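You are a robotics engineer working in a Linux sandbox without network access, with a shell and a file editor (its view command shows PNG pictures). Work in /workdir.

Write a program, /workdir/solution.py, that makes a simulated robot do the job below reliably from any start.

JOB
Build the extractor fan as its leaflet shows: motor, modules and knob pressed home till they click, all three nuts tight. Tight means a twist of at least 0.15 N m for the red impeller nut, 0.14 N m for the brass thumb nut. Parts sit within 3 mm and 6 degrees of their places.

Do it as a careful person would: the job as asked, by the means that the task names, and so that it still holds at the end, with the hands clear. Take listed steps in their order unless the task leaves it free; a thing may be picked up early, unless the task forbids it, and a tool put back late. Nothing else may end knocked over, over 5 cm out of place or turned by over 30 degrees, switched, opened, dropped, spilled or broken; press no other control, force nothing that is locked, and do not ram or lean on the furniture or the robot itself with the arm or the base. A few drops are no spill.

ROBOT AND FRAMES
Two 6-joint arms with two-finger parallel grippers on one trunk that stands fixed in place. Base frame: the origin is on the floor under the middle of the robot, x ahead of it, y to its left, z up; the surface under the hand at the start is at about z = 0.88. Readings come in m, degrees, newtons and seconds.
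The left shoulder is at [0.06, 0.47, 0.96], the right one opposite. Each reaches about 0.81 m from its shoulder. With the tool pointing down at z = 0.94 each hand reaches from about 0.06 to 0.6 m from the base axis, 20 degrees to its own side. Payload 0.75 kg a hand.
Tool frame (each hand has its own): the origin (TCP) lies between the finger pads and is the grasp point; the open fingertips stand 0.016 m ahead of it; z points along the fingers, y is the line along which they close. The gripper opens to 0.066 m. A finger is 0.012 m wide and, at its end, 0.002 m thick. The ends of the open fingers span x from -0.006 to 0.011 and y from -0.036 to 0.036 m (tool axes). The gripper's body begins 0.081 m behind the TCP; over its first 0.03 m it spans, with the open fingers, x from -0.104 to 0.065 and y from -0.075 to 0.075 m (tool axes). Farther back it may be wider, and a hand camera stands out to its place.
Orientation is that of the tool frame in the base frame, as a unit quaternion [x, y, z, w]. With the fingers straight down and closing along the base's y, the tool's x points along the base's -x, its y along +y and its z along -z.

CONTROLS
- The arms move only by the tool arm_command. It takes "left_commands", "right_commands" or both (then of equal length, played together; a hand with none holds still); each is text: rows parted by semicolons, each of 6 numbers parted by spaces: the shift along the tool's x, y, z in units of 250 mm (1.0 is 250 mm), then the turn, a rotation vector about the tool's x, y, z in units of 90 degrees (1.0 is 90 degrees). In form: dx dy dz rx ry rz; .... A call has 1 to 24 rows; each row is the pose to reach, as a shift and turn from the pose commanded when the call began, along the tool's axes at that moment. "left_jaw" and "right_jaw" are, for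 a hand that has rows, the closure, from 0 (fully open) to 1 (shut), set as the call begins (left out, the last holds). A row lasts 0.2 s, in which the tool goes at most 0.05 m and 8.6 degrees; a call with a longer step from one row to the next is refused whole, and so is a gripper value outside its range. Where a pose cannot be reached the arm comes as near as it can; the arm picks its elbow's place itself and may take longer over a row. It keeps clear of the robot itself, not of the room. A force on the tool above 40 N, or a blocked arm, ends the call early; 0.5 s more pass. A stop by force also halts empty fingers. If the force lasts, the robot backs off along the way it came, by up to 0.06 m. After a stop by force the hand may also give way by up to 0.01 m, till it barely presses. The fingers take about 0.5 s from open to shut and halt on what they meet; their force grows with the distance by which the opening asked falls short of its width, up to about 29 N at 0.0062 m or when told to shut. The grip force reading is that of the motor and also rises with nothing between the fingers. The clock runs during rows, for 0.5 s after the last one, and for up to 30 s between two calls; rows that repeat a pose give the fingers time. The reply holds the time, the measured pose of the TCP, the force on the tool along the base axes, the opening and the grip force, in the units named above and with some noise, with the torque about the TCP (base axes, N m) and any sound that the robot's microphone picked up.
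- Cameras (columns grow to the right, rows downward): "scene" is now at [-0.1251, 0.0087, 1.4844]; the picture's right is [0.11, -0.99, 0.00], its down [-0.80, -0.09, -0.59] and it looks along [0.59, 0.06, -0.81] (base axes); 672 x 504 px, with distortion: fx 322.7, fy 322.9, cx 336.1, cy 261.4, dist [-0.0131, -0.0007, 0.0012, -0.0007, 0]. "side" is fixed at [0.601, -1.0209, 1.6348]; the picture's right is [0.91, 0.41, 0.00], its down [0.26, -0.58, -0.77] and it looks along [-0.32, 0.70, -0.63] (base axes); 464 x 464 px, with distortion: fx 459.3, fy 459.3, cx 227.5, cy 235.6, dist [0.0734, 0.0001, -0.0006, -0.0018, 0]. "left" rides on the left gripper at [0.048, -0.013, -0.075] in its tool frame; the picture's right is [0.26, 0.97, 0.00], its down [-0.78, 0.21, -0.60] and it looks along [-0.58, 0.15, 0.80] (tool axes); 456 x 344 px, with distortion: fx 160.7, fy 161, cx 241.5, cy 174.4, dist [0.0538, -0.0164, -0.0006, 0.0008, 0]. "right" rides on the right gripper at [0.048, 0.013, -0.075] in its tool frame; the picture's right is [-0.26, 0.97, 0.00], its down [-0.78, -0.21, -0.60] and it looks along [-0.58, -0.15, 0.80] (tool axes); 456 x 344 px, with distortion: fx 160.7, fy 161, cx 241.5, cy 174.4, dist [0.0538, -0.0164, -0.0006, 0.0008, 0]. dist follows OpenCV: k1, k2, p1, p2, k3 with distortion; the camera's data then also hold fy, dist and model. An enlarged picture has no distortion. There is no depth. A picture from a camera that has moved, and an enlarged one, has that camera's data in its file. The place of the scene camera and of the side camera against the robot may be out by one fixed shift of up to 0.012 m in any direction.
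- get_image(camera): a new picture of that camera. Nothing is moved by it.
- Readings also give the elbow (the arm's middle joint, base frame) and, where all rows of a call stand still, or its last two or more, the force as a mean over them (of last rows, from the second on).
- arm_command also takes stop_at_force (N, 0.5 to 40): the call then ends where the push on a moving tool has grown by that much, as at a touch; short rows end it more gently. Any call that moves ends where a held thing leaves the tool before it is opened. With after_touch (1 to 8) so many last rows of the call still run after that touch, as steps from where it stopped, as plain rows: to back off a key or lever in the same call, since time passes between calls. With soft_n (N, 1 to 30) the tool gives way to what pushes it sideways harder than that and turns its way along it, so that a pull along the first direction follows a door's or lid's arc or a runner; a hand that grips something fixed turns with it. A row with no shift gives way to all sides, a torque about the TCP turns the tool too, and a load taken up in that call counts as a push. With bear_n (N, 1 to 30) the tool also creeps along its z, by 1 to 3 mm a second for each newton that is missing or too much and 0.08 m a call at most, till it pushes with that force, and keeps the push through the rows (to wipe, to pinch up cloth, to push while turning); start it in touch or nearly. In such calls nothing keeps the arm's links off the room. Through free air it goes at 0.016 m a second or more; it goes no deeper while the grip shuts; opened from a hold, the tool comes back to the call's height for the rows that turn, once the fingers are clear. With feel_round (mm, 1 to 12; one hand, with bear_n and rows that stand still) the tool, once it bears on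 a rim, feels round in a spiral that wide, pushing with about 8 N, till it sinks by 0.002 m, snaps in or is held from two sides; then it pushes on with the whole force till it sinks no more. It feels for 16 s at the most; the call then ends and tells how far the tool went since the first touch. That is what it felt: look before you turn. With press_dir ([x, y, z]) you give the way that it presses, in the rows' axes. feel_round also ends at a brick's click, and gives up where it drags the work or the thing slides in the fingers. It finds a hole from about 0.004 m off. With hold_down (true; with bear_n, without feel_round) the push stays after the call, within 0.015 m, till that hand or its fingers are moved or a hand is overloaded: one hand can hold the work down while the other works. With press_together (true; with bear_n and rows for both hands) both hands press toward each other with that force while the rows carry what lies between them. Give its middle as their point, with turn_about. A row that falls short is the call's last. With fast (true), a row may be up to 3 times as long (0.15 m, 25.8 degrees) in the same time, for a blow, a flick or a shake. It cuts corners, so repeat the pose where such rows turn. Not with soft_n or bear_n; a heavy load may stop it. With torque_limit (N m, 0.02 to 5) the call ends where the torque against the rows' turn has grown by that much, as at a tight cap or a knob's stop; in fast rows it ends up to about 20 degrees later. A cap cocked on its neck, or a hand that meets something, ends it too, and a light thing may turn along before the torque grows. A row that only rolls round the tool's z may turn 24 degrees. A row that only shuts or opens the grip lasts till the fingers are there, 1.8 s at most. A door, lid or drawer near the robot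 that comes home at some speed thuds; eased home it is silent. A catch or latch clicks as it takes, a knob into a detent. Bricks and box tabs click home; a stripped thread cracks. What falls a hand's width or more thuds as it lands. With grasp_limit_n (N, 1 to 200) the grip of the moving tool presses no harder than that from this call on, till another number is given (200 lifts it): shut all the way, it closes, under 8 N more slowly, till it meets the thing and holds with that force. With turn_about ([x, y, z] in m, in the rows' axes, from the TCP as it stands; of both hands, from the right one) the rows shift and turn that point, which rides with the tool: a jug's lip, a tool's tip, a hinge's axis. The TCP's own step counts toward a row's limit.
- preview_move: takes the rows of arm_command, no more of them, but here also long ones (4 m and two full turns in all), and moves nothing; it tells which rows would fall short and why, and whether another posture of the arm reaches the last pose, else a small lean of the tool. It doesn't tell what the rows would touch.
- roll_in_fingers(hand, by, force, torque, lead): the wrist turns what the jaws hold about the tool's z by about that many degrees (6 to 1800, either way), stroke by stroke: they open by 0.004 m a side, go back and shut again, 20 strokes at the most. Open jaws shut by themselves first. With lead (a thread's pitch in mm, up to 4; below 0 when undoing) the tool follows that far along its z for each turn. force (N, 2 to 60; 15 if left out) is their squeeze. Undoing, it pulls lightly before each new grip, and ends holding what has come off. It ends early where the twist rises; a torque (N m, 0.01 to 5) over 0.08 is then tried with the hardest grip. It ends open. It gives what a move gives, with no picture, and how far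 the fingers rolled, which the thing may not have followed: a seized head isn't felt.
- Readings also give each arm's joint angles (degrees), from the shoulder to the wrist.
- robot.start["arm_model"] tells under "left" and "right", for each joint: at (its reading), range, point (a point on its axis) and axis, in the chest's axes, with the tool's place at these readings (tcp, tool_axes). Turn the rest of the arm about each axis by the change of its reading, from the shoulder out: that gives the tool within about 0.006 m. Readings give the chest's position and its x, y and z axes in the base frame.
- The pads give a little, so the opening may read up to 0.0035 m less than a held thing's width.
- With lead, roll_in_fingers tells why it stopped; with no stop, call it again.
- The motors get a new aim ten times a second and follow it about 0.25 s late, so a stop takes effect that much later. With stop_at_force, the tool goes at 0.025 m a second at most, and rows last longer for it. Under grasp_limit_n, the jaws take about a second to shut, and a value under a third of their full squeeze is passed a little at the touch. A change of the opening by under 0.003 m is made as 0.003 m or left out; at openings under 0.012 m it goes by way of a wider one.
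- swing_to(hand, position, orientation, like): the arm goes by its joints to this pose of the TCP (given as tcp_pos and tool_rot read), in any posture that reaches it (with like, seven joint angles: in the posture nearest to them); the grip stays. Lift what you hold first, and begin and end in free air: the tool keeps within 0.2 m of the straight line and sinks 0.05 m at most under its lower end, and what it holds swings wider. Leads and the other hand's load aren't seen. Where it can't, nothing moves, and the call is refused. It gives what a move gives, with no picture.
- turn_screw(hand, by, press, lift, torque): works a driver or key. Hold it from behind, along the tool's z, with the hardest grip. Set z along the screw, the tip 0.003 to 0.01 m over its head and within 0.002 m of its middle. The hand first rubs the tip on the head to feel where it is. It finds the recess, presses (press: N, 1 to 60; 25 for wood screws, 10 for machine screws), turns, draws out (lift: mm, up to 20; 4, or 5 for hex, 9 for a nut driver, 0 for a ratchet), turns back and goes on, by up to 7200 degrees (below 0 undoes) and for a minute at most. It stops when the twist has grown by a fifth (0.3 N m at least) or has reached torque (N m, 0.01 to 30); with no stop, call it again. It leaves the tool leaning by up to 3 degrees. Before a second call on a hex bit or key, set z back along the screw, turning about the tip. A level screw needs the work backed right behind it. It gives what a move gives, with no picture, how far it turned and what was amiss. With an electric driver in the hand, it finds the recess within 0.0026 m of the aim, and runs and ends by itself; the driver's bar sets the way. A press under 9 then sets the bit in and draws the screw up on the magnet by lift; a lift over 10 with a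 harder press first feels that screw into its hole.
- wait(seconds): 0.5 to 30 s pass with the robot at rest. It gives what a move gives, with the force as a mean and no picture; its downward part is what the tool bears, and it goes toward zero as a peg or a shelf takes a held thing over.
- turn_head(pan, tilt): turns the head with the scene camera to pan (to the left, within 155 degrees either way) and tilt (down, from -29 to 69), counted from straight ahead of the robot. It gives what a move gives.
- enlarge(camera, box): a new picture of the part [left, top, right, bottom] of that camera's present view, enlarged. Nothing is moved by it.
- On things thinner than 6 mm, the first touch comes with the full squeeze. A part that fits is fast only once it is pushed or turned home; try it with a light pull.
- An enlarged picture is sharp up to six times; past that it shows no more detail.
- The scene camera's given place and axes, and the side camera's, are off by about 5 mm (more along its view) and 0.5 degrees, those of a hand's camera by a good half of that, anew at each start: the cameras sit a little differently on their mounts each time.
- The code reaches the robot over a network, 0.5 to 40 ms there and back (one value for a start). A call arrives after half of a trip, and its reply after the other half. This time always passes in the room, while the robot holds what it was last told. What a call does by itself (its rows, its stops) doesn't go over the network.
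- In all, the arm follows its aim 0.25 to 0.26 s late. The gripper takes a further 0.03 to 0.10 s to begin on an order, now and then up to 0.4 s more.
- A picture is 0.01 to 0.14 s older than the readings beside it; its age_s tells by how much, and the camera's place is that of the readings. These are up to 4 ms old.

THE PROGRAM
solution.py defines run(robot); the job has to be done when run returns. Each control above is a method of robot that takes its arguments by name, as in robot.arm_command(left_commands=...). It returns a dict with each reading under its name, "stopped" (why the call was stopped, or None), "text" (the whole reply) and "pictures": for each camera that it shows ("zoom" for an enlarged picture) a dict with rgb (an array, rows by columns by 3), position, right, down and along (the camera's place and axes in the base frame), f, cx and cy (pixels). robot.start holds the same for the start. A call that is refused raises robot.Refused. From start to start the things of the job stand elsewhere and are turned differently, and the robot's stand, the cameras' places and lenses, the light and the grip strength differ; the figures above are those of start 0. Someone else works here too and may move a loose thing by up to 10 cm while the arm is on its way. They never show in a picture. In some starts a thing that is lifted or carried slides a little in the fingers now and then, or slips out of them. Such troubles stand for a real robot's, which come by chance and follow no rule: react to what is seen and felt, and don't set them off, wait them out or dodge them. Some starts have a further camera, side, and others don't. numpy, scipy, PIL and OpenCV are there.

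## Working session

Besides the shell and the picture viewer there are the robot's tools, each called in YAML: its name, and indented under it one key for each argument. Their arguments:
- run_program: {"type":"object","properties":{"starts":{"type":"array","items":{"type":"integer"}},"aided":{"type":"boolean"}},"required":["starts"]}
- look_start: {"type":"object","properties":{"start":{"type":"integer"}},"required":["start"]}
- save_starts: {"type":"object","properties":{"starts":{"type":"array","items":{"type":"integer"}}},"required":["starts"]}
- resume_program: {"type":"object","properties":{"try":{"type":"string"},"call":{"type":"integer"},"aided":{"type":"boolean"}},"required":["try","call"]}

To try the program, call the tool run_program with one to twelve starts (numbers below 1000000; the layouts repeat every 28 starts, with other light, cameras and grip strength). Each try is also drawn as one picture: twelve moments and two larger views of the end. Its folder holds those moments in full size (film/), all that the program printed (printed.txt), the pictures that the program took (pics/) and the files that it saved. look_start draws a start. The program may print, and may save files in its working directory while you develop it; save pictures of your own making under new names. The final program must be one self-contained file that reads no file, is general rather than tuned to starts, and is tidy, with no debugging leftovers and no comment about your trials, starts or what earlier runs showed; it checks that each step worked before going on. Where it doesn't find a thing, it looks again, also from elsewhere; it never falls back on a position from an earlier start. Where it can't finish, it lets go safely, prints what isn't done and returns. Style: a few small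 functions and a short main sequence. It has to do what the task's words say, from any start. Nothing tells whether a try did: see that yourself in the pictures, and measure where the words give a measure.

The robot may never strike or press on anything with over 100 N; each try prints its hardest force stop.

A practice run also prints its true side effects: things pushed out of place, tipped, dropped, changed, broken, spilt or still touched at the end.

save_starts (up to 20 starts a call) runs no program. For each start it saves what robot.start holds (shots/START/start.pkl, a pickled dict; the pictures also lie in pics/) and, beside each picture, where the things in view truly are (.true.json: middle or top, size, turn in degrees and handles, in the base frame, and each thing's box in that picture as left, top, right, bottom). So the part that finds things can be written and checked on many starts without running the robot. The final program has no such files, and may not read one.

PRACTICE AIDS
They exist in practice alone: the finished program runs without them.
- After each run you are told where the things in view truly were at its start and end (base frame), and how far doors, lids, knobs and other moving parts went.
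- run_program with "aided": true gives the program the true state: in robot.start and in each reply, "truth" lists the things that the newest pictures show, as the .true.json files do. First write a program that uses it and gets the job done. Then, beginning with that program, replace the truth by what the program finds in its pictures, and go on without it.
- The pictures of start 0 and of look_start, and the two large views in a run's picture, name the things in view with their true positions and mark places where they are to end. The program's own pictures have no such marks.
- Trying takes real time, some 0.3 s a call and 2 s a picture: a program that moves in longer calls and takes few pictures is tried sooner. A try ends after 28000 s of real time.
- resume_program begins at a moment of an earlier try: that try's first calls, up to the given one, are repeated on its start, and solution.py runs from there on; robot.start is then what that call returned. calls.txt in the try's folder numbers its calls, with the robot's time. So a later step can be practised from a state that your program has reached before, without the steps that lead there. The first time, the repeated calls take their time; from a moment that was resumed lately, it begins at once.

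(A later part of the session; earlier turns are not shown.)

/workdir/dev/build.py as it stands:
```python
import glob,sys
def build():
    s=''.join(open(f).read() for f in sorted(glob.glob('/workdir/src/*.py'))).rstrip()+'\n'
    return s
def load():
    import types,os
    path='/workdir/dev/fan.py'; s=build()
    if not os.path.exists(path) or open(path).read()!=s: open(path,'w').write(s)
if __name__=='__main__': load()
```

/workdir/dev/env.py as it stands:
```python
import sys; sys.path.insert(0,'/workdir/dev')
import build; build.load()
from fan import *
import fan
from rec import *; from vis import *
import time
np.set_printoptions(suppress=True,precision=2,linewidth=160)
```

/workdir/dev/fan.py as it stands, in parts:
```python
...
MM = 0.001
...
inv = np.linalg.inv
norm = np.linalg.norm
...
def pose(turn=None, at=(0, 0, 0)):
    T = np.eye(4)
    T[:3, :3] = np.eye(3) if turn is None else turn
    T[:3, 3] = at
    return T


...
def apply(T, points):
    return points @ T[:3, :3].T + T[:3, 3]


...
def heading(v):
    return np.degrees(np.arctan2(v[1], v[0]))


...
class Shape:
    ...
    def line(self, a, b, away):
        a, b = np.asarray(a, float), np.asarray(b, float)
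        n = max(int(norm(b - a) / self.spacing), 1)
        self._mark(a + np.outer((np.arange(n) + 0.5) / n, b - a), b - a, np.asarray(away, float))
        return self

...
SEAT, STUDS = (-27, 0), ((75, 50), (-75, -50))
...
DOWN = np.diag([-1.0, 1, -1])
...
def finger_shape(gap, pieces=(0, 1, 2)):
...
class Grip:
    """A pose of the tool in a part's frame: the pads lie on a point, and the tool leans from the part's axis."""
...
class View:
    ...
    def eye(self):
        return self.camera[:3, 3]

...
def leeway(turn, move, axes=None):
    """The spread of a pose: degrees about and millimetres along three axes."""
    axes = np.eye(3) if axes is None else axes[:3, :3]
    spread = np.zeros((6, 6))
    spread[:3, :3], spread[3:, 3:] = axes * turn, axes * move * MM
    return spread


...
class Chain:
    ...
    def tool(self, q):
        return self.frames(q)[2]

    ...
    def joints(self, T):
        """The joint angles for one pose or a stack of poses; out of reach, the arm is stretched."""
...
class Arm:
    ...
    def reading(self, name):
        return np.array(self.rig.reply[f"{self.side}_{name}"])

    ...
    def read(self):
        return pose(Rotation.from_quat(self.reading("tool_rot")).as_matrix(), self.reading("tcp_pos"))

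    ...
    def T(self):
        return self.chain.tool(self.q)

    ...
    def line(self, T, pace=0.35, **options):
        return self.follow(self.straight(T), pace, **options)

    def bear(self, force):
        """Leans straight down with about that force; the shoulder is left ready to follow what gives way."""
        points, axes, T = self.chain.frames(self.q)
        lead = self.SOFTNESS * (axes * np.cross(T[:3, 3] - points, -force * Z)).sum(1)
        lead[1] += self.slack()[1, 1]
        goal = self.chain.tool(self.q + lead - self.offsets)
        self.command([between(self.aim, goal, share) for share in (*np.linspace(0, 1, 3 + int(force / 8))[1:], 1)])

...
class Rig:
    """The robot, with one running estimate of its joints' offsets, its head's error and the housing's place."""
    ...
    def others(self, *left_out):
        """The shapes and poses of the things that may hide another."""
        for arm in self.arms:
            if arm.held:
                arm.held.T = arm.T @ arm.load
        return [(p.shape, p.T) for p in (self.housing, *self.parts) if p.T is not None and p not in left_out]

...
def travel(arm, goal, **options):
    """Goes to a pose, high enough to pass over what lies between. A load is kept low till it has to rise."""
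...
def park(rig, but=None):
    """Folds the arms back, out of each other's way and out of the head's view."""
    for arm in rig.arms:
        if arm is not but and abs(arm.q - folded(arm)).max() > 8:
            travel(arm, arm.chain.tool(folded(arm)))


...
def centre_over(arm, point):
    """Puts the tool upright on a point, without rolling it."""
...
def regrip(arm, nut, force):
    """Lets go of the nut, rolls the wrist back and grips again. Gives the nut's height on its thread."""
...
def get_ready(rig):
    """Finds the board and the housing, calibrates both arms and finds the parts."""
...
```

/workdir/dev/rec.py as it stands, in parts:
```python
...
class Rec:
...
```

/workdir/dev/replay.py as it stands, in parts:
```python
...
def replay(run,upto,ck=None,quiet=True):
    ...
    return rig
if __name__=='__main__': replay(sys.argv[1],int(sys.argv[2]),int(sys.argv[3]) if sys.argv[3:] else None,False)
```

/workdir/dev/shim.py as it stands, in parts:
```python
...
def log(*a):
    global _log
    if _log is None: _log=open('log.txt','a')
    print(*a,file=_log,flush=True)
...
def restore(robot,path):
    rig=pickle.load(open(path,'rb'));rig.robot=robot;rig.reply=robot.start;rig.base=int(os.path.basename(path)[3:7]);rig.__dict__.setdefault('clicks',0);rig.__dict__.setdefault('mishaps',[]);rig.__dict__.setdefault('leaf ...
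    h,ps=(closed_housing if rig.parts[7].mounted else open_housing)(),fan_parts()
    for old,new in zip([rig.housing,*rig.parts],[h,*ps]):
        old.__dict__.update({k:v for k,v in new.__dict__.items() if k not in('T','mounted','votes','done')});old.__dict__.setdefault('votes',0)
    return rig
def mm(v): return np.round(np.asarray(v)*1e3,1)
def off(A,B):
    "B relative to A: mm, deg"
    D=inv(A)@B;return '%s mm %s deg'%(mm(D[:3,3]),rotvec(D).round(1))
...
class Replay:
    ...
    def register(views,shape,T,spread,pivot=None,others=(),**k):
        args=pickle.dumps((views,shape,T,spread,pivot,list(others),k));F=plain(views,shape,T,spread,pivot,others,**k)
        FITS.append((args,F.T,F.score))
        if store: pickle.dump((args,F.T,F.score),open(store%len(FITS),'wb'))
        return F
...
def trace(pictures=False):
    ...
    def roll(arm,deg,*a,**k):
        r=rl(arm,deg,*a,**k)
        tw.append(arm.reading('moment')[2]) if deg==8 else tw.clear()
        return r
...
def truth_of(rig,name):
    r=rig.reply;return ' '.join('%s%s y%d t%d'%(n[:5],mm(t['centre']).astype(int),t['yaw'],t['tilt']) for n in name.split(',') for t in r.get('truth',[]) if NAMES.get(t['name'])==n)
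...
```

```bash
cd /workdir && cat > dev/mkck.py <<'E'
"mkck.py RUN_START ck upto : checkpoint in mid step, by offline replay"
import sys;sys.argv,args=sys.argv[:1],sys.argv[1:]
exec(open('/workdir/dev/replay.py').read().replace("if __name__","if 0 and __name__"))
import pickle
rig=replay(args[0],int(args[2]),int(args[1]));rig.robot=None
pickle.dump(rig,open(f'/workdir/runs/{args[0]}/ck_{int(args[2]):04d}m.pkl','wb'))
print([(p.name,shim.mm(p.centre),p.mounted) for p in rig.parts[:4]],[a.q.round(1) for a in rig.arms],rig.clicks)
E
python dev/mkck.py 061_start143 270 333
cat > solution.py <<'E'
exec(open('/workdir/dev/env.py').read())
import shim
from shim import log,mm,off
def run(robot):
    robot=Rec(robot);shim.trace();rig=shim.restore(robot,'/workdir/runs/061_start143/ck_0333m.pkl');arm=rig.arms[1];nut=rig.parts[3];grip=nut.grips[0]
    fan.centre_over(arm, apply(nut.T, grip.point) + Grip.DEPTH * MM * Z)
    def seen():
        view=arm.view(nut.centre + (nut.corners - nut.centre) * 1.6)
        f=register([view],nut.shape,nut.T,leeway(0.3,np.array([3,3,3])),others=rig.others(nut))
        g=register([view],nut.shape,nut.T,leeway(0.3,np.array([3,3,.01])),others=rig.others(nut))
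        return 'q5 %.0f free %s fixz %s tool %s  %.2f'%(arm.q[5],mm((f.T-nut.T)[:3,3]),mm((g.T-nut.T)[:2,3]),mm(apply(inv(view.tool)@f.T,grip.point)),f.score)
    def head():
        v=rig.view(rig.housing.corners);v.screens=[(finger_shape(arm.gap),arm.T)]
        f=register([v],rig.housing.shape,rig.housing.T,leeway(np.array([.1,.1,3]),np.array([3,3,.1])),others=rig.others(rig.housing))
        return 'seat %s yaw %.1f %.2f'%(mm((f.T@nut.home-H0@nut.home)[:2,3]),heading(f.T[:3,0]),f.score)
    H0=rig.housing.T
    for q in (120,30,-60,-150):
        fan.roll(arm,q-arm.q[5]);log(seen())
    for k in range(3):
        fan.regrip(arm,nut,20);log(seen(),head())
        arm.bear(2)
        for j in range(6):
            fan.roll(arm,50,8,torque_limit=.09)
            log(mm(arm.T[:3,3]-(H0@nut.home)[:3,3]),'lean',np.degrees(arm.T[:2,2]).round(1),arm.reading('wrist_force').round(),arm.reading('moment'),shim.truth_of(rig,'red nut,housing,impeller'),'\n     ',seen(),head())
        arm.line(arm.T)
E
```

```text
[('duct ring', array([339.1, -63. , 916.8]), True), ('motor', array([339.1, -63. , 923.9]), True), ('impeller', array([339.1, -61.9, 931. ]), True), ('red nut', array([339.3, -63.1, 959.2]), True)] [array([-39.3, -43.6, 102.9,  -0.5, 112. ,   0.7]), array([ 55.5,  28.5,  66.8,  -0.1,  84.9, 115.6])] 1
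```

resume_program:
  try: "061_start143"
  call: 333
  aided: true

```text
start 143: the program ran to its end; ended at 477 s after 93 calls; force stops 0; side effects: xf spinner is still touched; picture: runs/062_start143/film.png
truly, at the start (base frame, m): fan housing middle [0.382, -0.03, 0.934], turned -90.0 degrees; grey duct ring middle [0.371, -0.202, 0.913], turned 113.0 degrees; black impeller middle [0.434, -0.334, 0.903], turned -90.0 degrees; fan cover middle [0.418, 0.337, 0.919], turned 150.0 degrees; fan motor middle [0.291, -0.397, 0.911], turned 64.0 degrees; red impeller nut middle [0.398, -0.41, 0.897], turned -148.0 degrees; blue timer module middle [0.437, 0.105, 0.931], turned -90.0 degrees; green humidity module middle [0.478, 0.108, 0.898], turned 63.0 degrees; yellow capacitor middle [0.29, 0.151, 0.899], turned 36.0 degrees; brass thumb nut middle [0.365, -0.333, 0.895], turned 166.0 degrees; brass thumb nut middle [0.523, -0.284, 0.886], turned -136.0 degrees; blue timer knob middle [0.263, -0.259, 0.887], turned 51.0 degrees; fan parts board middle [0.382, -0.04, 0.884], turned -90.0 degrees; tooth mug middle [0.544, 0.115, 0.928], turned 0.0 degrees; toothbrush middle [0.521, -0.085, 0.888], turned -92.0 degrees; toothbrush middle [0.554, -0.075, 0.888], turned -88.0 degrees
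truly, at the end (base frame, m): fan housing middle [0.34, -0.085, 0.934], turned -91.0 degrees; grey duct ring middle [0.339, -0.058, 0.917], turned -173.0 degrees; black impeller middle [0.34, -0.056, 0.931], turned -75.0 degrees; fan cover middle [0.418, 0.338, 0.919], turned 150.0 degrees; fan motor middle [0.34, -0.058, 0.924], turned 160.0 degrees; red impeller nut middle [0.34, -0.058, 0.957], turned -44.0 degrees; blue timer module middle [0.437, 0.105, 0.931], turned -90.0 degrees; green humidity module middle [0.478, 0.108, 0.898], turned 63.0 degrees; yellow capacitor middle [0.29, 0.152, 0.899], turned 36.0 degrees; brass thumb nut middle [0.365, -0.333, 0.895], turned 166.0 degrees; brass thumb nut middle [0.523, -0.284, 0.886], turned -136.0 degrees; blue timer knob middle [0.263, -0.259, 0.887], turned 51.0 degrees; fan parts board middle [0.382, -0.04, 0.884], turned -90.0 degrees; toothbrush middle [0.521, -0.085, 0.888], turned -92.0 degrees; toothbrush middle [0.554, -0.075, 0.888], turned -88.0 degrees; tooth mug middle [0.544, 0.115, 0.928], turned 0.0 degrees
truly, parts that move: ultrasonic cleaner start button slides from 0 (shut) to 3 (open) mm: -0 at the start, -0 to -0 on the way, -0 at the end; counter top left drawer slides from 0 (shut) to 391 (open) mm: 0 at the start, 0 to 0 on the way, 0 at the end
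```

```bash
cd /workdir && cp data/solution_060.py solution.py; cut -c1-170 runs/062_start143/log.txt | sed 's/  */ /g'
```

```text
q5 120 free [ 0.8 -0. 0.1] fixz [ 0.8 -0.1] tool [ 0.3 0.5 13.4] 0.60
q5 31 free [1.2 1.4 0.3] fixz [1.4 1.4] tool [-1. -0.5 15.5] 0.66
q5 -60 free [-0.1 1.4 0.6] fixz [-0.1 1.7] tool [-0.1 0. 15.5] 0.64
q5 -150 free [-0.2 0.4 0.2] fixz [-0.3 0.4] tool [-0.6 0.2 15.8] 0.69
 housing right 0.72 n=680 [-0.2 0.2 0.2] mm [-0.1 -0. -0.2] deg
#350 410 regrip h 6.9 sc 0.60 gap 23.0 clicks 1 red n[341 -57 960] y137 t0 housi[341 -85 934] y-91 t0
q5 -150 free [ 0.1 0.3 -0.1] fixz [0.1 0.3] tool [ 0.2 -0. 12.4] 0.67 seat [0.8 0.9] yaw -90.8 0.68
[-0.1 0.9 28.7] lean [0.2 0.1] [ -7. -11. 2.] [0.01 0.02 0.07] red n[341 -57 960] y87 t0 housi[341 -85 934] y-91 t0 impel[341 -56 931] y-75 t0 
 q5 -100 free [-0.3 0.6 -0.7] fixz [-0.1 0.3] tool [ 0.2 -0. 12.4] 0.75 seat [0.7 0.9] yaw -90.8 0.74
[ 0.3 1.3 28.4] lean [0.3 0.2] [-4. -6. 2.] [0.05 0.09 0.03] red n[341 -58 960] y37 t0 housi[341 -85 934] y-91 t0 impel[341 -56 931] y-75 t0 
 q5 -50 free [ 0.1 0.9 -0.6] fixz [-0. 0.6] tool [ 0.2 -0. 12.4] 0.79 seat [0.6 0.7] yaw -90.8 0.75
[ 0.7 1. 28.3] lean [0.4 0.2] [ -8. -12. 0.] [ 0.27 -0.23 0. ] red n[341 -58 959] y-13 t0 housi[341 -85 934] y-91 t0 impel[341 -56 931] y-75 t0 
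 q5 -0 free [ 0.8 0.6 -0.8] fixz [0.5 0.4] tool [ 0.2 0. 12.4] 0.77 seat [0.4 0.5] yaw -90.8 0.75
[ 1.1 0.3 28.2] lean [ 0.3 -0. ] [-4. -5. 2.] [ 0.17 -0.1 0. ] red n[341 -58 959] y-63 t0 housi[341 -85 934] y-91 t0 impel[341 -56 931] y-75 t0 
 q5 50 free [ 1.1 0.1 -1.1] fixz [0.7 0.2] tool [ 0.2 0. 12.4] 0.78 seat [0.3 0.5] yaw -90.8 0.76
[ 0.9 -0.1 28. ] lean [ 0.2 -0.2] [-5. -6. 3.] [ 0.06 -0.23 0.06] red n[341 -58 959] y-113 t0 housi[341 -85 934] y-91 t0 impel[341 -56 931] y-75 t0 
 q5 99 free [ 0.7 -0.7 -1.5] fixz [ 0.5 -0.1] tool [ 0.1 -0. 12.6] 0.77 seat [0.3 0.6] yaw -90.8 0.74
[ 0.5 0. 27.8] lean [ 0.1 -0.2] [-3. -6. 5.] [ 0.2 -0.23 0.02] red n[341 -57 959] y-163 t0 housi[341 -85 934] y-91 t0 impel[341 -56 931] y-75 t0 
 q5 149 free [ 0.3 -0.6 -1.6] fixz [0.5 0. ] tool [ 0.1 0. 12.5] 0.73 seat [0.5 0.8] yaw -90.8 0.76
 housing right 0.73 n=667 [ 0.2 -0.6 -0. ] mm [-0.1 -0. 0.1] deg
#377 434 regrip h 6.0 sc 0.66 gap 23.0 clicks 1 red n[341 -57 959] y-163 t0 housi[341 -85 934] y-91 t0
q5 -150 free [ 0.1 0.3 -0. ] fixz [0.1 0.3] tool [ 0.7 -0. 12.2] 0.71 seat [0.4 1. ] yaw -90.8 0.67
[-0.8 1.1 27.6] lean [-0.2 -0. ] [ -6. -10. -0.] [ 0.2 -0.18 0.04] red n[341 -57 959] y147 t0 housi[341 -85 934] y-91 t0 impel[341 -56 931] y-75 t0 
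 q5 -100 free [ 0. 0.8 -0.3] fixz [0.1 0.7] tool [ 0.7 -0. 12.2] 0.76 seat [0.3 0.8] yaw -90.8 0.73
[-0.3 1.5 27.5] lean [0.1 0.1] [ -7. -11. -0.] [ 0.27 -0.09 0.03] red n[341 -58 959] y97 t0 housi[340 -85 934] y-91 t0 impel[341 -56 931] y-75 t0 
 q5 -50 free [ 0.1 1. -0.6] fixz [0.1 0.7] tool [ 0.6 -0. 12.2] 0.80 seat [0.1 0.5] yaw -90.8 0.75
[ 0.3 0.9 27.1] lean [-0. 0.1] [-2. -4. 2.] [ 0.16 -0.04 0.06] red n[340 -58 958] y47 t0 housi[340 -85 934] y-91 t0 impel[340 -57 931] y-75 t0 
 q5 -1 free [ 0.6 0.6 -1. ] fixz [0.2 0.4] tool [ 0.7 0. 12.1] 0.80 seat [-0.2 0.2] yaw -90.8 0.75
[ 1. 0.1 26.9] lean [ 0.1 -0. ] [ 0. -2. 5.] [-0.04 -0.1 0.05] red n[340 -58 958] y-3 t0 housi[340 -85 934] y-91 t0 impel[340 -57 931] y-75 t0 
 q5 50 free [ 1. 0.3 -0.7] fixz [0.7 0.4] tool [ 0.7 0. 12.1] 0.78 seat [-0.3 0.2] yaw -90.8 0.77
[ 0.5 -0.7 26.6] lean [-0. -0.3] [ -8. -12. -0.] [ 0.3 -0.38 0. ] red n[340 -58 958] y-53 t0 housi[340 -85 934] y-91 t0 impel[340 -57 931] y-75 t0 
 q5 99 free [ 0.8 -0.5 -1.1] fixz [ 0.6 -0.1] tool [ 0.6 -0. 12.3] 0.78 seat [-0.3 0.3] yaw -90.8 0.75
[-0.2 -0.8 26.8] lean [-0.2 -0.3] [ -7. -11. 1.] [ 0.32 -0.16 0.03] red n[340 -58 958] y-103 t0 housi[340 -85 934] y-91 t0 impel[341 -56 931] y-75 t0 
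 q5 150 free [ 0.4 -0.6 -1.5] fixz [ 0.5 -0. ] tool [ 0.6 -0. 12.2] 0.74 seat [-0.2 0.6] yaw -90.8 0.75
 housing right 0.73 n=665 [ 0.4 -0.5 0.1] mm [-0.1 -0. 0.1] deg
#404 458 regrip h 4.8 sc 0.60 gap 23.0 clicks 1 red n[341 -58 958] y-103 t0 housi[340 -85 934] y-91 t0
q5 -150 free [-0.2 -0. 0.2] fixz [-0.3 -0. ] tool [ 0.2 -0. 11.5] 0.68 seat [-0.1 0.5] yaw -90.8 0.67
[-0.8 0.9 25.8] lean [-0.4 -0.1] [ 0. -1. 6.] [-0.24 0.21 0.08] red n[341 -58 958] y-153 t0 housi[340 -85 934] y-91 t0 impel[341 -56 931] y-75 t0 
 q5 -100 free [-0.2 0.5 -0.2] fixz [-0.1 0.4] tool [ 0.2 -0. 11.5] 0.72 seat [-0.1 0.5] yaw -90.8 0.73
[-0.4 1.1 25.5] lean [-0.3 0.1] [-4. -6. 1.] [ 0.19 -0.06 0.01] red n[340 -58 958] y157 t0 housi[340 -85 934] y-91 t0 impel[341 -56 931] y-75 t0 
 q5 -51 free [ 0.5 1.2 -0.3] fixz [0.4 1. ] tool [ 0.2 -0. 11.5] 0.81 seat [-0.2 0.4] yaw -90.8 0.75
[ 0. 0.9 25.3] lean [-0.2 0. ] [-3. -4. 2.] [-0.03 0.15 0.04] red n[340 -58 957] y107 t0 housi[340 -85 934] y-91 t0 impel[340 -57 931] y-75 t0 
 q5 -0 free [ 0.9 1. -0.8] fixz [0.5 0.8] tool [ 0.2 0. 11.4] 0.80 seat [-0.4 0.3] yaw -90.8 0.75
[ 0.3 0.3 25. ] lean [-0.3 0.1] [ -8. -13. -1.] [ 0.43 -0.21 -0.02] red n[340 -58 957] y57 t0 housi[340 -85 934] y-91 t0 impel[340 -57 931] y-75 t0 
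 q5 49 free [ 1.1 0.4 -0.8] fixz [0.8 0.4] tool [ 0.2 0. 11.4] 0.79 seat [-0.4 0.3] yaw -90.8 0.76
[ 0.2 -0.1 24.9] lean [-0.4 -0.2] [-5. -8. 1.] [ 0.41 -0.28 0.02] red n[340 -58 957] y7 t0 housi[340 -85 934] y-91 t0 impel[340 -57 931] y-75 t0 
 q5 99 free [ 1.1 -0.2 -1.2] fixz [0.9 0.3] tool [ 0.1 -0. 11.6] 0.82 seat [-0.4 0.4] yaw -90.9 0.74
[-0.4 -0. 24.7] lean [-0.4 -0.3] [-10. -14. 0.] [ 0.24 -0.19 0.01] red n[340 -58 957] y-43 t0 housi[340 -85 934] y-91 t0 impel[340 -56 931] y-75 t0 
 q5 150 free [ 0.6 -0.5 -1.1] fixz [ 0.7 -0.1] tool [ 0.2 0. 11.4] 0.74 seat [-0.3 0.6] yaw -90.9 0.76
```

```bash
cd /workdir && sed -n 60,86p src/c_parts.py; grep -n "PAD_MIDDLE\|TIP_EDGES" src/*.py | cut -c1-170; sed -n '/^def leeway/,/^def /p' src/d_view.py | head -20; sed -n '/^def register/,$p' src/d_view.py | head -70; python dev/calls.py 061_start143 1 45 | cut -c1-110 | head -30
```

```text
    """Points on a spot in the middle of an end face, points round that spot, and the way that they face.

    A spot on the underside is a hole."""
    ring = np.array([toward(a) for a in range(0, 360, 30)])
    return [((np.vstack([ring * inner, ring * inner / 2]) + z * Z) * MM, (ring * outer + z * Z) * MM, Z if z else -Z)]


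def label_marks():
    band = np.array([[x, 0, z] for x in range(-10, 11) for z in (34, 35, 36, 37)]) * MM
    return [(band + 9 * MM * side, band + 9 * MM * (side - Z), side) for side in (Y, -Y)]


def finger_sections(gap, side):
    """The corners of a finger's cross-sections, from its tip to the gripper's body."""
    sections = ((FINGERTIP, *TIP_EDGES, 0, 0.62), (-34.6, -19.6, 18.9, 5, 22.2), (-50, -24, 30, 6, 29), (-81, -24, 31, 8, 30))
    return np.array([[[x, side * (gap / MM / 2 + u), z] for x, u in ((a, near), (b, near), (b, far), (a, far))]
                     for z, a, b, near, far in sections])


def finger_shape(gap, pieces=(0, 1, 2)):
    s = Shape(1.5)
    for side in (-1, 1):
        sections = finger_sections(gap, side)
        for k in pieces:
            s.block(np.vstack(sections[k:k + 2]), [(0, 1), (0, 4), (2, 6)] if k == 0 else [])
    return s

src/c_parts.py:8:FINGERTIP, TIP_EDGES = 15.9, (-1.8, 8.55)
src/c_parts.py:9:PAD_MIDDLE = 3.4
src/c_parts.py:74:    sections = ((FINGERTIP, *TIP_EDGES, 0, 0.62), (-34.6, -19.6, 18.9, 5, 22.2), (-50, -24, 30, 6, 29), (-81, -24, 31, 8, 30))
src/c_parts.py:90:    return pose(turn, point - min((turn @ [x, 0, FINGERTIP] * MM for x in TIP_EDGES), key=lambda tip: tip[2]))
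src/c_parts.py:183:    def __init__(self, point, direction, width, lean, pad=PAD_MIDDLE, roll=0):
src/c_parts.py:214:                      for lean in leans for roll in (90, -90) for pad in ((-1, 8) if long else (PAD_MIDDLE,))]
def leeway(turn, move, axes=None):
    """The spread of a pose: degrees about and millimetres along three axes."""
    axes = np.eye(3) if axes is None else axes[:3, :3]
    spread = np.zeros((6, 6))
    spread[:3, :3], spread[3:, 3:] = axes * turn, axes * move * MM
    return spread


def nudged(T, pivot, twist):
def register(views, shape, T, spread, pivot=None, others=(), keep=2):
    """Like Fit, but from farther off. The first view is searched, and any closer ones refine what it gives."""
    pivot = apply(T, shape.corners.mean(0)) if pivot is None else pivot
    starts = [*Search(views[0], shape, T, spread, pivot, others).candidates(keep)] or [None]
    best = max((Fit(views[:1], shape, T, spread, pivot, others, z) for z in starts), key=lambda fit: fit.score)
    return Fit(views, shape, T, spread, pivot, others, best.z, 8) if views[1:] and best.count else best


1 2.5 arm_ l 9  [ 156.3  390.7 1172.4] [ 39.1 -43.6 103.3   0.3 111.8  -0.8] F [ 2. -5.  8.] M [-0.13 -0.35  0
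2 5.1 arm_ r 10  [ 157.6 -389.4 1172.7] [ 38.8 -43.2 103.    0.5 111.7  -0.9] F [4. 6. 8.] M [ 0.26 -0.23 -0.0
9 12.4 arm_ l 14 {'left_jaw': 0.0} [ 379.8   -7.2 1020.7] [ 56.3  37.5  42.4  -0.3  85.9 -60.1] F [-15.  23.  
13 15.8 arm_ l 12 {'left_jaw': 0.0} [ 313.6   86.3 1051.1] [  57.3   -5.9  109.7   -3.2   31.5 -120.1] F [  7.
15 17.0 arm_ l 2 {'left_jaw': 0.0} [ 314.2   84.3 1046.3] [  57.3   -5.3  109.7   -2.9   31.2 -121. ] F [-7. 1
17 19.4 arm_ l 8 {'left_jaw': 0.0} [ 293.1   17.7 1073.8] [  73.    12.5   78.8  -29.8   65.9 -128.7] F [-3. 1
19 23.0 arm_ l 13  [ 227.   211.2 1128.2] [ 69.6 -17.6  98.3 -19.4  87.6 -49.1] F [  3. -11.   6.] M [-0.22 -0
20 26.0 arm_ l 12  [ 160.4  397.1 1172.1] [ 39.7 -43.5 103.3  -2.5 112.2  -1.8] F [-0. -0. -9.] M [-0.19 -0.32
21 29.3 arm_ r 13 {'right_jaw': 0.0} [ 400.5  -72.  1016.8] [42.4 29.7 57.6 18.7 86.9 48.9] F [-15. -15.  -7.]
25 31.7 arm_ r 7 {'right_jaw': 0.0} [ 274.4  -79.  1066.3] [ 70.4   0.9  93.4 -23.3  63.4  87.3] F [ 6. 16.  4
27 32.9 arm_ r 2 {'right_jaw': 0.0} [ 275.1  -77.9 1066. ] [ 70.6   1.1  93.4 -23.9  63.2  87.9] F [ -3. -11. 
29 36.1 arm_ r 12 {'right_jaw': 0.0} [ 410.9  -91.3 1101.3] [ 38.2  31.8  38.9  24.5 102.4 113.1] F [-20. -14.
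31 40.6 arm_ r 17  [ 149.6 -379.5 1174.7] [ 37.7 -43.5 102.9   5.2 111.5   1.2] F [4. 5. 8.] M [ 0.06 -0.17 -0
```

```bash
cd /workdir && cat > solution.py <<'E'
exec(open('/workdir/dev/env.py').read())
import shim
from shim import log,mm,off
def run(robot):
    robot=Rec(robot);rig=Rig(robot);fan.survey=fan.seek=lambda *a:0
    fan.get_ready(rig)
    for arm in rig.arms:
        park(rig,arm)
        studs=[apply(rig.housing.T,np.array([*s,91])*MM) for s in STUDS]
        p=min(studs,key=lambda s:norm(s-arm.chain.shoulder));local=apply(inv(rig.housing.T),p)
        if norm((p-arm.chain.shoulder)[:2])>.54: continue
        q=arm.chain.joints(pose(DOWN,p+34*MM*Z));q[5]=120
        travel(arm,arm.chain.tool(q),gap=.05)
        A,b=[],[]
        for r in (120,30,-60,-150):
            fan.roll(arm,r-arm.q[5])
            vs=[arm.view(rig.housing.corners),arm.view(p+np.array([[1,1,.5],[-1,-1,-2],[1,-1,0],[-1,1,0]])*.012)]
            f=register(vs,rig.housing.shape,rig.housing.T,leeway(.3,3),p)
            A.append(np.hstack([np.eye(2),arm.T[:2,:2]]));b.append((apply(f.T,local)-p)[:2]/MM)
        x,res=np.linalg.lstsq(np.vstack(A),np.hstack(b),rcond=None)[:2]
        print(arm.side,'bias',x[2:],'res',np.sqrt(res/4),'%.2f'%f.score,'mount',off(arm.given_mount,arm.mount))
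    park(rig)
E
```

```text
(no output)
```

run_program:
  starts: [143,145,147,161,158,0]
  aided: true

```text
start 143: the program ran to its end; ended at 71 s after 60 calls; force stops 0; side effects: none; picture: runs/063_start143/film.png
truly, at the start (base frame, m): fan housing middle [0.382, -0.03, 0.934], turned -90.0 degrees; grey duct ring middle [0.371, -0.202, 0.913], turned 113.0 degrees; black impeller middle [0.434, -0.334, 0.903], turned -90.0 degrees; fan cover middle [0.418, 0.337, 0.919], turned 150.0 degrees; fan motor middle [0.291, -0.397, 0.911], turned 64.0 degrees; red impeller nut middle [0.398, -0.41, 0.897], turned -148.0 degrees; blue timer module middle [0.437, 0.105, 0.931], turned -90.0 degrees; green humidity module middle [0.478, 0.108, 0.898], turned 63.0 degrees; yellow capacitor middle [0.29, 0.151, 0.899], turned 36.0 degrees; brass thumb nut middle [0.365, -0.333, 0.895], turned 166.0 degrees; brass thumb nut middle [0.523, -0.284, 0.886], turned -136.0 degrees; blue timer knob middle [0.263, -0.259, 0.887], turned 51.0 degrees; fan parts board middle [0.382, -0.04, 0.884], turned -90.0 degrees; tooth mug middle [0.544, 0.115, 0.928], turned 0.0 degrees; toothbrush middle [0.521, -0.085, 0.888], turned -92.0 degrees; toothbrush middle [0.554, -0.075, 0.888], turned -88.0 degrees
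truly, at the end (base frame, m): fan housing middle [0.382, -0.03, 0.934], turned -90.0 degrees; grey duct ring middle [0.371, -0.202, 0.913], turned 113.0 degrees; black impeller middle [0.434, -0.334, 0.903], turned -90.0 degrees; fan cover middle [0.418, 0.337, 0.919], turned 150.0 degrees; fan motor middle [0.291, -0.397, 0.911], turned 64.0 degrees; red impeller nut middle [0.398, -0.41, 0.897], turned -148.0 degrees; blue timer module middle [0.437, 0.105, 0.931], turned -90.0 degrees; green humidity module middle [0.478, 0.108, 0.898], turned 63.0 degrees; yellow capacitor middle [0.29, 0.151, 0.899], turned 36.0 degrees; brass thumb nut middle [0.365, -0.333, 0.895], turned 166.0 degrees; brass thumb nut middle [0.523, -0.284, 0.886], turned -136.0 degrees; blue timer knob middle [0.263, -0.259, 0.887], turned 51.0 degrees; fan leaflet middle [0.384, -0.655, 1.013], turned -90.0 degrees
truly, parts that move: ultraviolet steriliser start button slides from 0 (shut) to 3 (open) mm: -0 at the start, -0 to -0 on the way, -0 at the end
left bias [0.1  0.01] res [0.19] 0.69 mount [-2.1  0.1  0.2] mm [-0.3  0.1 -0.1] deg
right bias [-0.28  0.27] res [0.23] 0.71 mount [-2.  -0.8 -2.1] mm [-0.2 -0.2  0.1] deg

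start 145: the program ran to its end; ended at 68 s after 60 calls; force stops 0; side effects: none; picture: runs/063_start145/film.png
truly, at the start (base frame, m): fan housing middle [0.332, 0.02, 0.934], turned -90.0 degrees; grey duct ring middle [0.377, -0.155, 0.913], turned -90.0 degrees; black impeller middle [0.384, -0.284, 0.903], turned -90.0 degrees; fan cover middle [0.342, 0.351, 0.922], turned 31.0 degrees; fan motor middle [0.255, -0.277, 0.911], turned -84.0 degrees; red impeller nut middle [0.269, -0.118, 0.897], turned -54.0 degrees; blue timer module middle [0.387, 0.155, 0.931], turned -90.0 degrees; green humidity module middle [0.464, 0.106, 0.894], turned -65.0 degrees; yellow capacitor middle [0.243, -0.006, 0.899], turned 99.0 degrees; brass thumb nut middle [0.229, -0.211, 0.895], turned -125.0 degrees; brass thumb nut middle [0.457, -0.246, 0.886], turned -9.0 degrees; blue timer knob middle [0.226, -0.337, 0.896], turned 170.0 degrees; fan parts board middle [0.332, 0.01, 0.884], turned -90.0 degrees; tooth mug middle [0.494, 0.165, 0.928], turned 0.0 degrees; toothbrush middle [0.471, -0.035, 0.888], turned -92.0 degrees; toothbrush middle [0.504, -0.025, 0.888], turned -88.0 degrees
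truly, at the end (base frame, m): fan housing middle [0.332, 0.02, 0.934], turned -90.0 degrees; grey duct ring middle [0.377, -0.155, 0.913], turned -90.0 degrees; black impeller middle [0.384, -0.284, 0.903], turned -90.0 degrees; fan cover middle [0.342, 0.351, 0.922], turned 31.0 degrees; fan motor middle [0.255, -0.277, 0.911], turned -84.0 degrees; red impeller nut middle [0.269, -0.118, 0.897], turned -54.0 degrees; blue timer module middle [0.387, 0.155, 0.931], turned -90.0 degrees; green humidity module middle [0.464, 0.106, 0.894], turned -65.0 degrees; yellow capacitor middle [0.243, -0.006, 0.899], turned 99.0 degrees; brass thumb nut middle [0.229, -0.211, 0.895], turned -125.0 degrees; brass thumb nut middle [0.457, -0.246, 0.886], turned -9.0 degrees; blue timer knob middle [0.226, -0.337, 0.896], turned 170.0 degrees; fan leaflet middle [0.328, -0.605, 1.013], turned -88.0 degrees; spectacles middle [0.479, -0.345, 0.901], turned -90.0 degrees; ultrasonic cleaner start button middle [0.536, -0.39, 0.927], slid to -0.0 (shut 0.0, open 0.003); silver bangle middle [0.494, -0.49, 0.884], turned 0.0 degrees
truly, parts that move: ultraviolet steriliser start button slides from 0 (shut) to 3 (open) mm: -0 at the start, -0 to -0 on the way, -0 at the end; ultrasonic cleaner start button slides from 0 (shut) to 3 (open) mm: -0 at the start, -0 to -0 on the way, -0 at the end
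left bias [-0.09 -0.15] res [0.2] 0.67 mount [ 1.9 -0.4  0.9] mm [-0.   0.2 -0.2] deg
right bias [ 0.18 -0.11] res [0.17] 0.73 mount [0.  1.  0.7] mm [-0.2 -0.3  0.1] deg

start 147: the program ran to its end; ended at 68 s after 60 calls; force stops 0; side effects: none; picture: runs/063_start147/film.png
truly, at the start (base frame, m): fan housing middle [0.348, 0.015, 0.934], turned -10.0 degrees; grey duct ring middle [0.377, -0.155, 0.913], turned -90.0 degrees; black impeller middle [0.384, -0.284, 0.903], turned -90.0 degrees; fan cover middle [0.361, 0.293, 0.922], turned 99.0 degrees; fan motor middle [0.228, 0.203, 0.911], turned 176.0 degrees; red impeller nut middle [0.288, -0.156, 0.897], turned 167.0 degrees; blue timer module middle [0.387, 0.155, 0.931], turned -90.0 degrees; green humidity module middle [0.25, 0.266, 0.898], turned 128.0 degrees; yellow capacitor middle [0.49, 0.1, 0.89], turned -168.0 degrees; brass thumb nut middle [0.302, -0.253, 0.895], turned -18.0 degrees; brass thumb nut middle [0.214, -0.312, 0.891], turned 110.0 degrees; blue timer knob middle [0.472, -0.165, 0.887], turned -34.0 degrees; fan parts board middle [0.332, 0.01, 0.884], turned -90.0 degrees; tooth mug middle [0.494, 0.165, 0.928], turned 0.0 degrees; toothbrush middle [0.471, -0.035, 0.888], turned -92.0 degrees; toothbrush middle [0.504, -0.025, 0.888], turned -88.0 degrees
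truly, at the end (base frame, m): fan housing middle [0.348, 0.015, 0.934], turned -10.0 degrees; grey duct ring middle [0.377, -0.155, 0.913], turned -90.0 degrees; black impeller middle [0.384, -0.284, 0.903], turned -90.0 degrees; fan cover middle [0.361, 0.293, 0.922], turned 99.0 degrees; fan motor middle [0.228, 0.203, 0.911], turned 176.0 degrees; red impeller nut middle [0.288, -0.156, 0.897], turned 167.0 degrees; blue timer module middle [0.387, 0.155, 0.931], turned -90.0 degrees; green humidity module middle [0.25, 0.266, 0.898], turned 128.0 degrees; yellow capacitor middle [0.49, 0.1, 0.89], turned -168.0 degrees; brass thumb nut middle [0.302, -0.253, 0.895], turned -18.0 degrees; brass thumb nut middle [0.214, -0.312, 0.891], turned 110.0 degrees; blue timer knob middle [0.472, -0.165, 0.887], turned -34.0 degrees; fan leaflet middle [0.316, -0.632, 1.013], turned -91.0 degrees; spectacles middle [0.479, -0.345, 0.901], turned -90.0 degrees; ultrasonic cleaner start button middle [0.536, -0.39, 0.927], slid to -0.0 (shut 0.0, open 0.003); silver bangle middle [0.494, -0.49, 0.884], turned 0.0 degrees
truly, parts that move: ultraviolet steriliser start button slides from 0 (shut) to 3 (open) mm: -0 at the start, -0 to -0 on the way, -0 at the end; ultrasonic cleaner start button slides from 0 (shut) to 3 (open) mm: -0 at the start, -0 to -0 on the way, -0 at the end
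left bias [ 0.21 -0.26] res [0.26] 0.69 mount [-0.4 -1.1 -2.6] mm [ 0.   0.3 -0.3] deg
right bias [-0.01  0.23] res [0.19] 0.78 mount [ 0.6  0.2 -4.1] mm [-0.1 -0.2  0.1] deg

start 161: the program ran to its end; ended at 49 s after 45 calls; force stops 0; side effects: none; picture: runs/063_start161/film.png
truly, at the start (base frame, m): fan housing middle [0.432, 0.02, 0.934], turned -90.0 degrees; grey duct ring middle [0.477, -0.155, 0.913], turned -90.0 degrees; black impeller middle [0.484, -0.284, 0.903], turned -90.0 degrees; fan cover middle [0.408, 0.289, 0.922], turned 92.0 degrees; fan motor middle [0.352, -0.106, 0.911], turned 139.0 degrees; red impeller nut middle [0.56, -0.177, 0.888], turned 148.0 degrees; blue timer module middle [0.487, 0.155, 0.931], turned -90.0 degrees; green humidity module middle [0.323, -0.046, 0.898], turned 43.0 degrees; yellow capacitor middle [0.53, 0.288, 0.899], turned 20.0 degrees; brass thumb nut middle [0.521, -0.357, 0.895], turned 12.0 degrees; brass thumb nut middle [0.365, -0.357, 0.895], turned 51.0 degrees; blue timer knob middle [0.454, -0.366, 0.896], turned -89.0 degrees; fan parts board middle [0.432, 0.01, 0.884], turned -90.0 degrees; tooth mug middle [0.594, 0.165, 0.928], turned 0.0 degrees; toothbrush middle [0.571, -0.035, 0.888], turned -92.0 degrees; toothbrush middle [0.604, -0.025, 0.888], turned -88.0 degrees
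truly, at the end (base frame, m): fan housing middle [0.432, 0.02, 0.934], turned -90.0 degrees; grey duct ring middle [0.477, -0.155, 0.913], turned -90.0 degrees; black impeller middle [0.484, -0.284, 0.903], turned -90.0 degrees; fan cover middle [0.408, 0.289, 0.922], turned 92.0 degrees; fan motor middle [0.352, -0.106, 0.911], turned 139.0 degrees; red impeller nut middle [0.56, -0.177, 0.888], turned 148.0 degrees; blue timer module middle [0.487, 0.155, 0.931], turned -90.0 degrees; green humidity module middle [0.323, -0.046, 0.898], turned 43.0 degrees; yellow capacitor middle [0.53, 0.288, 0.899], turned 20.0 degrees; brass thumb nut middle [0.521, -0.357, 0.895], turned 12.0 degrees; brass thumb nut middle [0.365, -0.357, 0.895], turned 51.0 degrees; blue timer knob middle [0.454, -0.366, 0.896], turned -89.0 degrees; fan leaflet middle [0.434, -0.605, 1.013], turned -90.0 degrees
left bias [ 0.4  -0.26] res [0.07] 0.74 mount [ 1.2 -0.4 -5.5] mm [-0.3  0.1 -0.2] deg

start 158: the program ran to its end; ended at 55 s after 45 calls; force stops 0; side effects: none; picture: runs/063_start158/film.png
truly, at the start (base frame, m): fan housing middle [0.382, -0.13, 0.934], turned -90.0 degrees; grey duct ring middle [0.427, -0.305, 0.913], turned -90.0 degrees; black impeller middle [0.404, -0.44, 0.903], turned -126.0 degrees; fan cover middle [0.34, 0.134, 0.922], turned -101.0 degrees; fan motor middle [0.32, -0.275, 0.92], turned -90.0 degrees; red impeller nut middle [0.476, -0.211, 0.897], turned -85.0 degrees; blue timer module middle [0.437, 0.005, 0.931], turned -90.0 degrees; green humidity module middle [0.486, 0.14, 0.898], turned 173.0 degrees; yellow capacitor middle [0.276, -0.041, 0.899], turned 35.0 degrees; brass thumb nut middle [0.48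, -0.102, 0.895], turned -158.0 degrees; brass thumb nut middle [0.55, -0.311, 0.886], turned 56.0 degrees; blue timer knob middle [0.277, -0.382, 0.896], turned -179.0 degrees; fan parts board middle [0.382, -0.14, 0.884], turned -90.0 degrees; toothbrush middle [0.521, -0.185, 0.888], turned -92.0 degrees; tooth mug middle [0.544, 0.015, 0.928], turned 0.0 degrees; toothbrush middle [0.554, -0.175, 0.888], turned -88.0 degrees
truly, at the end (base frame, m): fan housing middle [0.382, -0.13, 0.934], turned -90.0 degrees; grey duct ring middle [0.427, -0.305, 0.913], turned -90.0 degrees; black impeller middle [0.404, -0.44, 0.903], turned -126.0 degrees; fan cover middle [0.34, 0.134, 0.922], turned -101.0 degrees; fan motor middle [0.32, -0.275, 0.92], turned -90.0 degrees; red impeller nut middle [0.476, -0.211, 0.897], turned -85.0 degrees; blue timer module middle [0.437, 0.005, 0.931], turned -90.0 degrees; green humidity module middle [0.486, 0.14, 0.898], turned 173.0 degrees; yellow capacitor middle [0.276, -0.041, 0.899], turned 35.0 degrees; brass thumb nut middle [0.48, -0.102, 0.895], turned -158.0 degrees; brass thumb nut middle [0.55, -0.311, 0.886], turned 56.0 degrees; blue timer knob middle [0.277, -0.382, 0.896], turned -179.0 degrees; fan parts board middle [0.382, -0.14, 0.884], turned -90.0 degrees
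truly, parts that move: electric toothbrush button slides from 0 (shut) to 3 (open) mm: -0 at the start, -0 to -0 on the way, -0 at the end; ultraviolet steriliser start button slides from 0 (shut) to 3 (open) mm: -0 at the start, -0 to -0 on the way, -0 at the end
right bias [0.35 0.45] res [0.23] 0.73 mount [-1.6 -4.7 -2.1] mm [ 0.  -0.1  0.3] deg

start 0: the program ran to its end; ended at 68 s after 60 calls; force stops 0; side effects: none; picture: runs/063_start0/film.png
truly, at the start (base frame, m): fan housing middle [0.332, 0.02, 0.934], turned -90.0 degrees; grey duct ring middle [0.377, -0.155, 0.913], turned -90.0 degrees; black impeller middle [0.384, -0.284, 0.903], turned -90.0 degrees; fan cover middle [0.388, 0.356, 0.922], turned -144.0 degrees; fan motor middle [0.27, -0.125, 0.92], turned -90.0 degrees; red impeller nut middle [0.227, -0.271, 0.897], turned 6.0 degrees; blue timer module middle [0.387, 0.155, 0.931], turned -90.0 degrees; green humidity module middle [0.223, 0.236, 0.898], turned 152.0 degrees; yellow capacitor middle [0.425, 0.004, 0.899], turned 10.0 degrees; brass thumb nut middle [0.268, -0.197, 0.895], turned -107.0 degrees; brass thumb nut middle [0.224, -0.036, 0.895], turned 62.0 degrees; blue timer knob middle [0.303, -0.245, 0.896], turned -35.0 degrees; fan parts board middle [0.332, 0.01, 0.884], turned -90.0 degrees; tooth mug middle [0.494, 0.165, 0.928], turned 0.0 degrees; toothbrush middle [0.471, -0.035, 0.888], turned -92.0 degrees; toothbrush middle [0.504, -0.025, 0.888], turned -88.0 degrees
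truly, at the end (base frame, m): fan housing middle [0.332, 0.02, 0.934], turned -90.0 degrees; grey duct ring middle [0.377, -0.155, 0.913], turned -90.0 degrees; black impeller middle [0.384, -0.284, 0.903], turned -90.0 degrees; fan cover middle [0.388, 0.356, 0.922], turned -144.0 degrees; fan motor middle [0.27, -0.125, 0.92], turned -90.0 degrees; red impeller nut middle [0.227, -0.271, 0.897], turned 6.0 degrees; blue timer module middle [0.387, 0.155, 0.931], turned -90.0 degrees; green humidity module middle [0.223, 0.236, 0.898], turned 152.0 degrees; yellow capacitor middle [0.425, 0.004, 0.899], turned 10.0 degrees; brass thumb nut middle [0.268, -0.197, 0.895], turned -107.0 degrees; brass thumb nut middle [0.224, -0.036, 0.895], turned 62.0 degrees; blue timer knob middle [0.303, -0.245, 0.896], turned -35.0 degrees; fan leaflet middle [0.334, -0.605, 1.013], turned -90.0 degrees; spectacles middle [0.479, -0.345, 0.901], turned -90.0 degrees
truly, parts that move: ultraviolet steriliser start button slides from 0 (shut) to 3 (open) mm: -0 at the start, -0 to -0 on the way, -0 at the end; ultrasonic cleaner start button slides from 0 (shut) to 3 (open) mm: -0 at the start, -0 to -0 on the way, -0 at the end
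left bias [ 0.45 -0.62] res [0.25] 0.67 mount [ 0.1  1.2 -0.1] mm [-0.2  0.1 -0.5] deg
right bias [ 0.11 -0.47] res [0.07] 0.74 mount [ 3.4 -2.4  1.4] mm [-0.1 -0.1  0.1] deg
```

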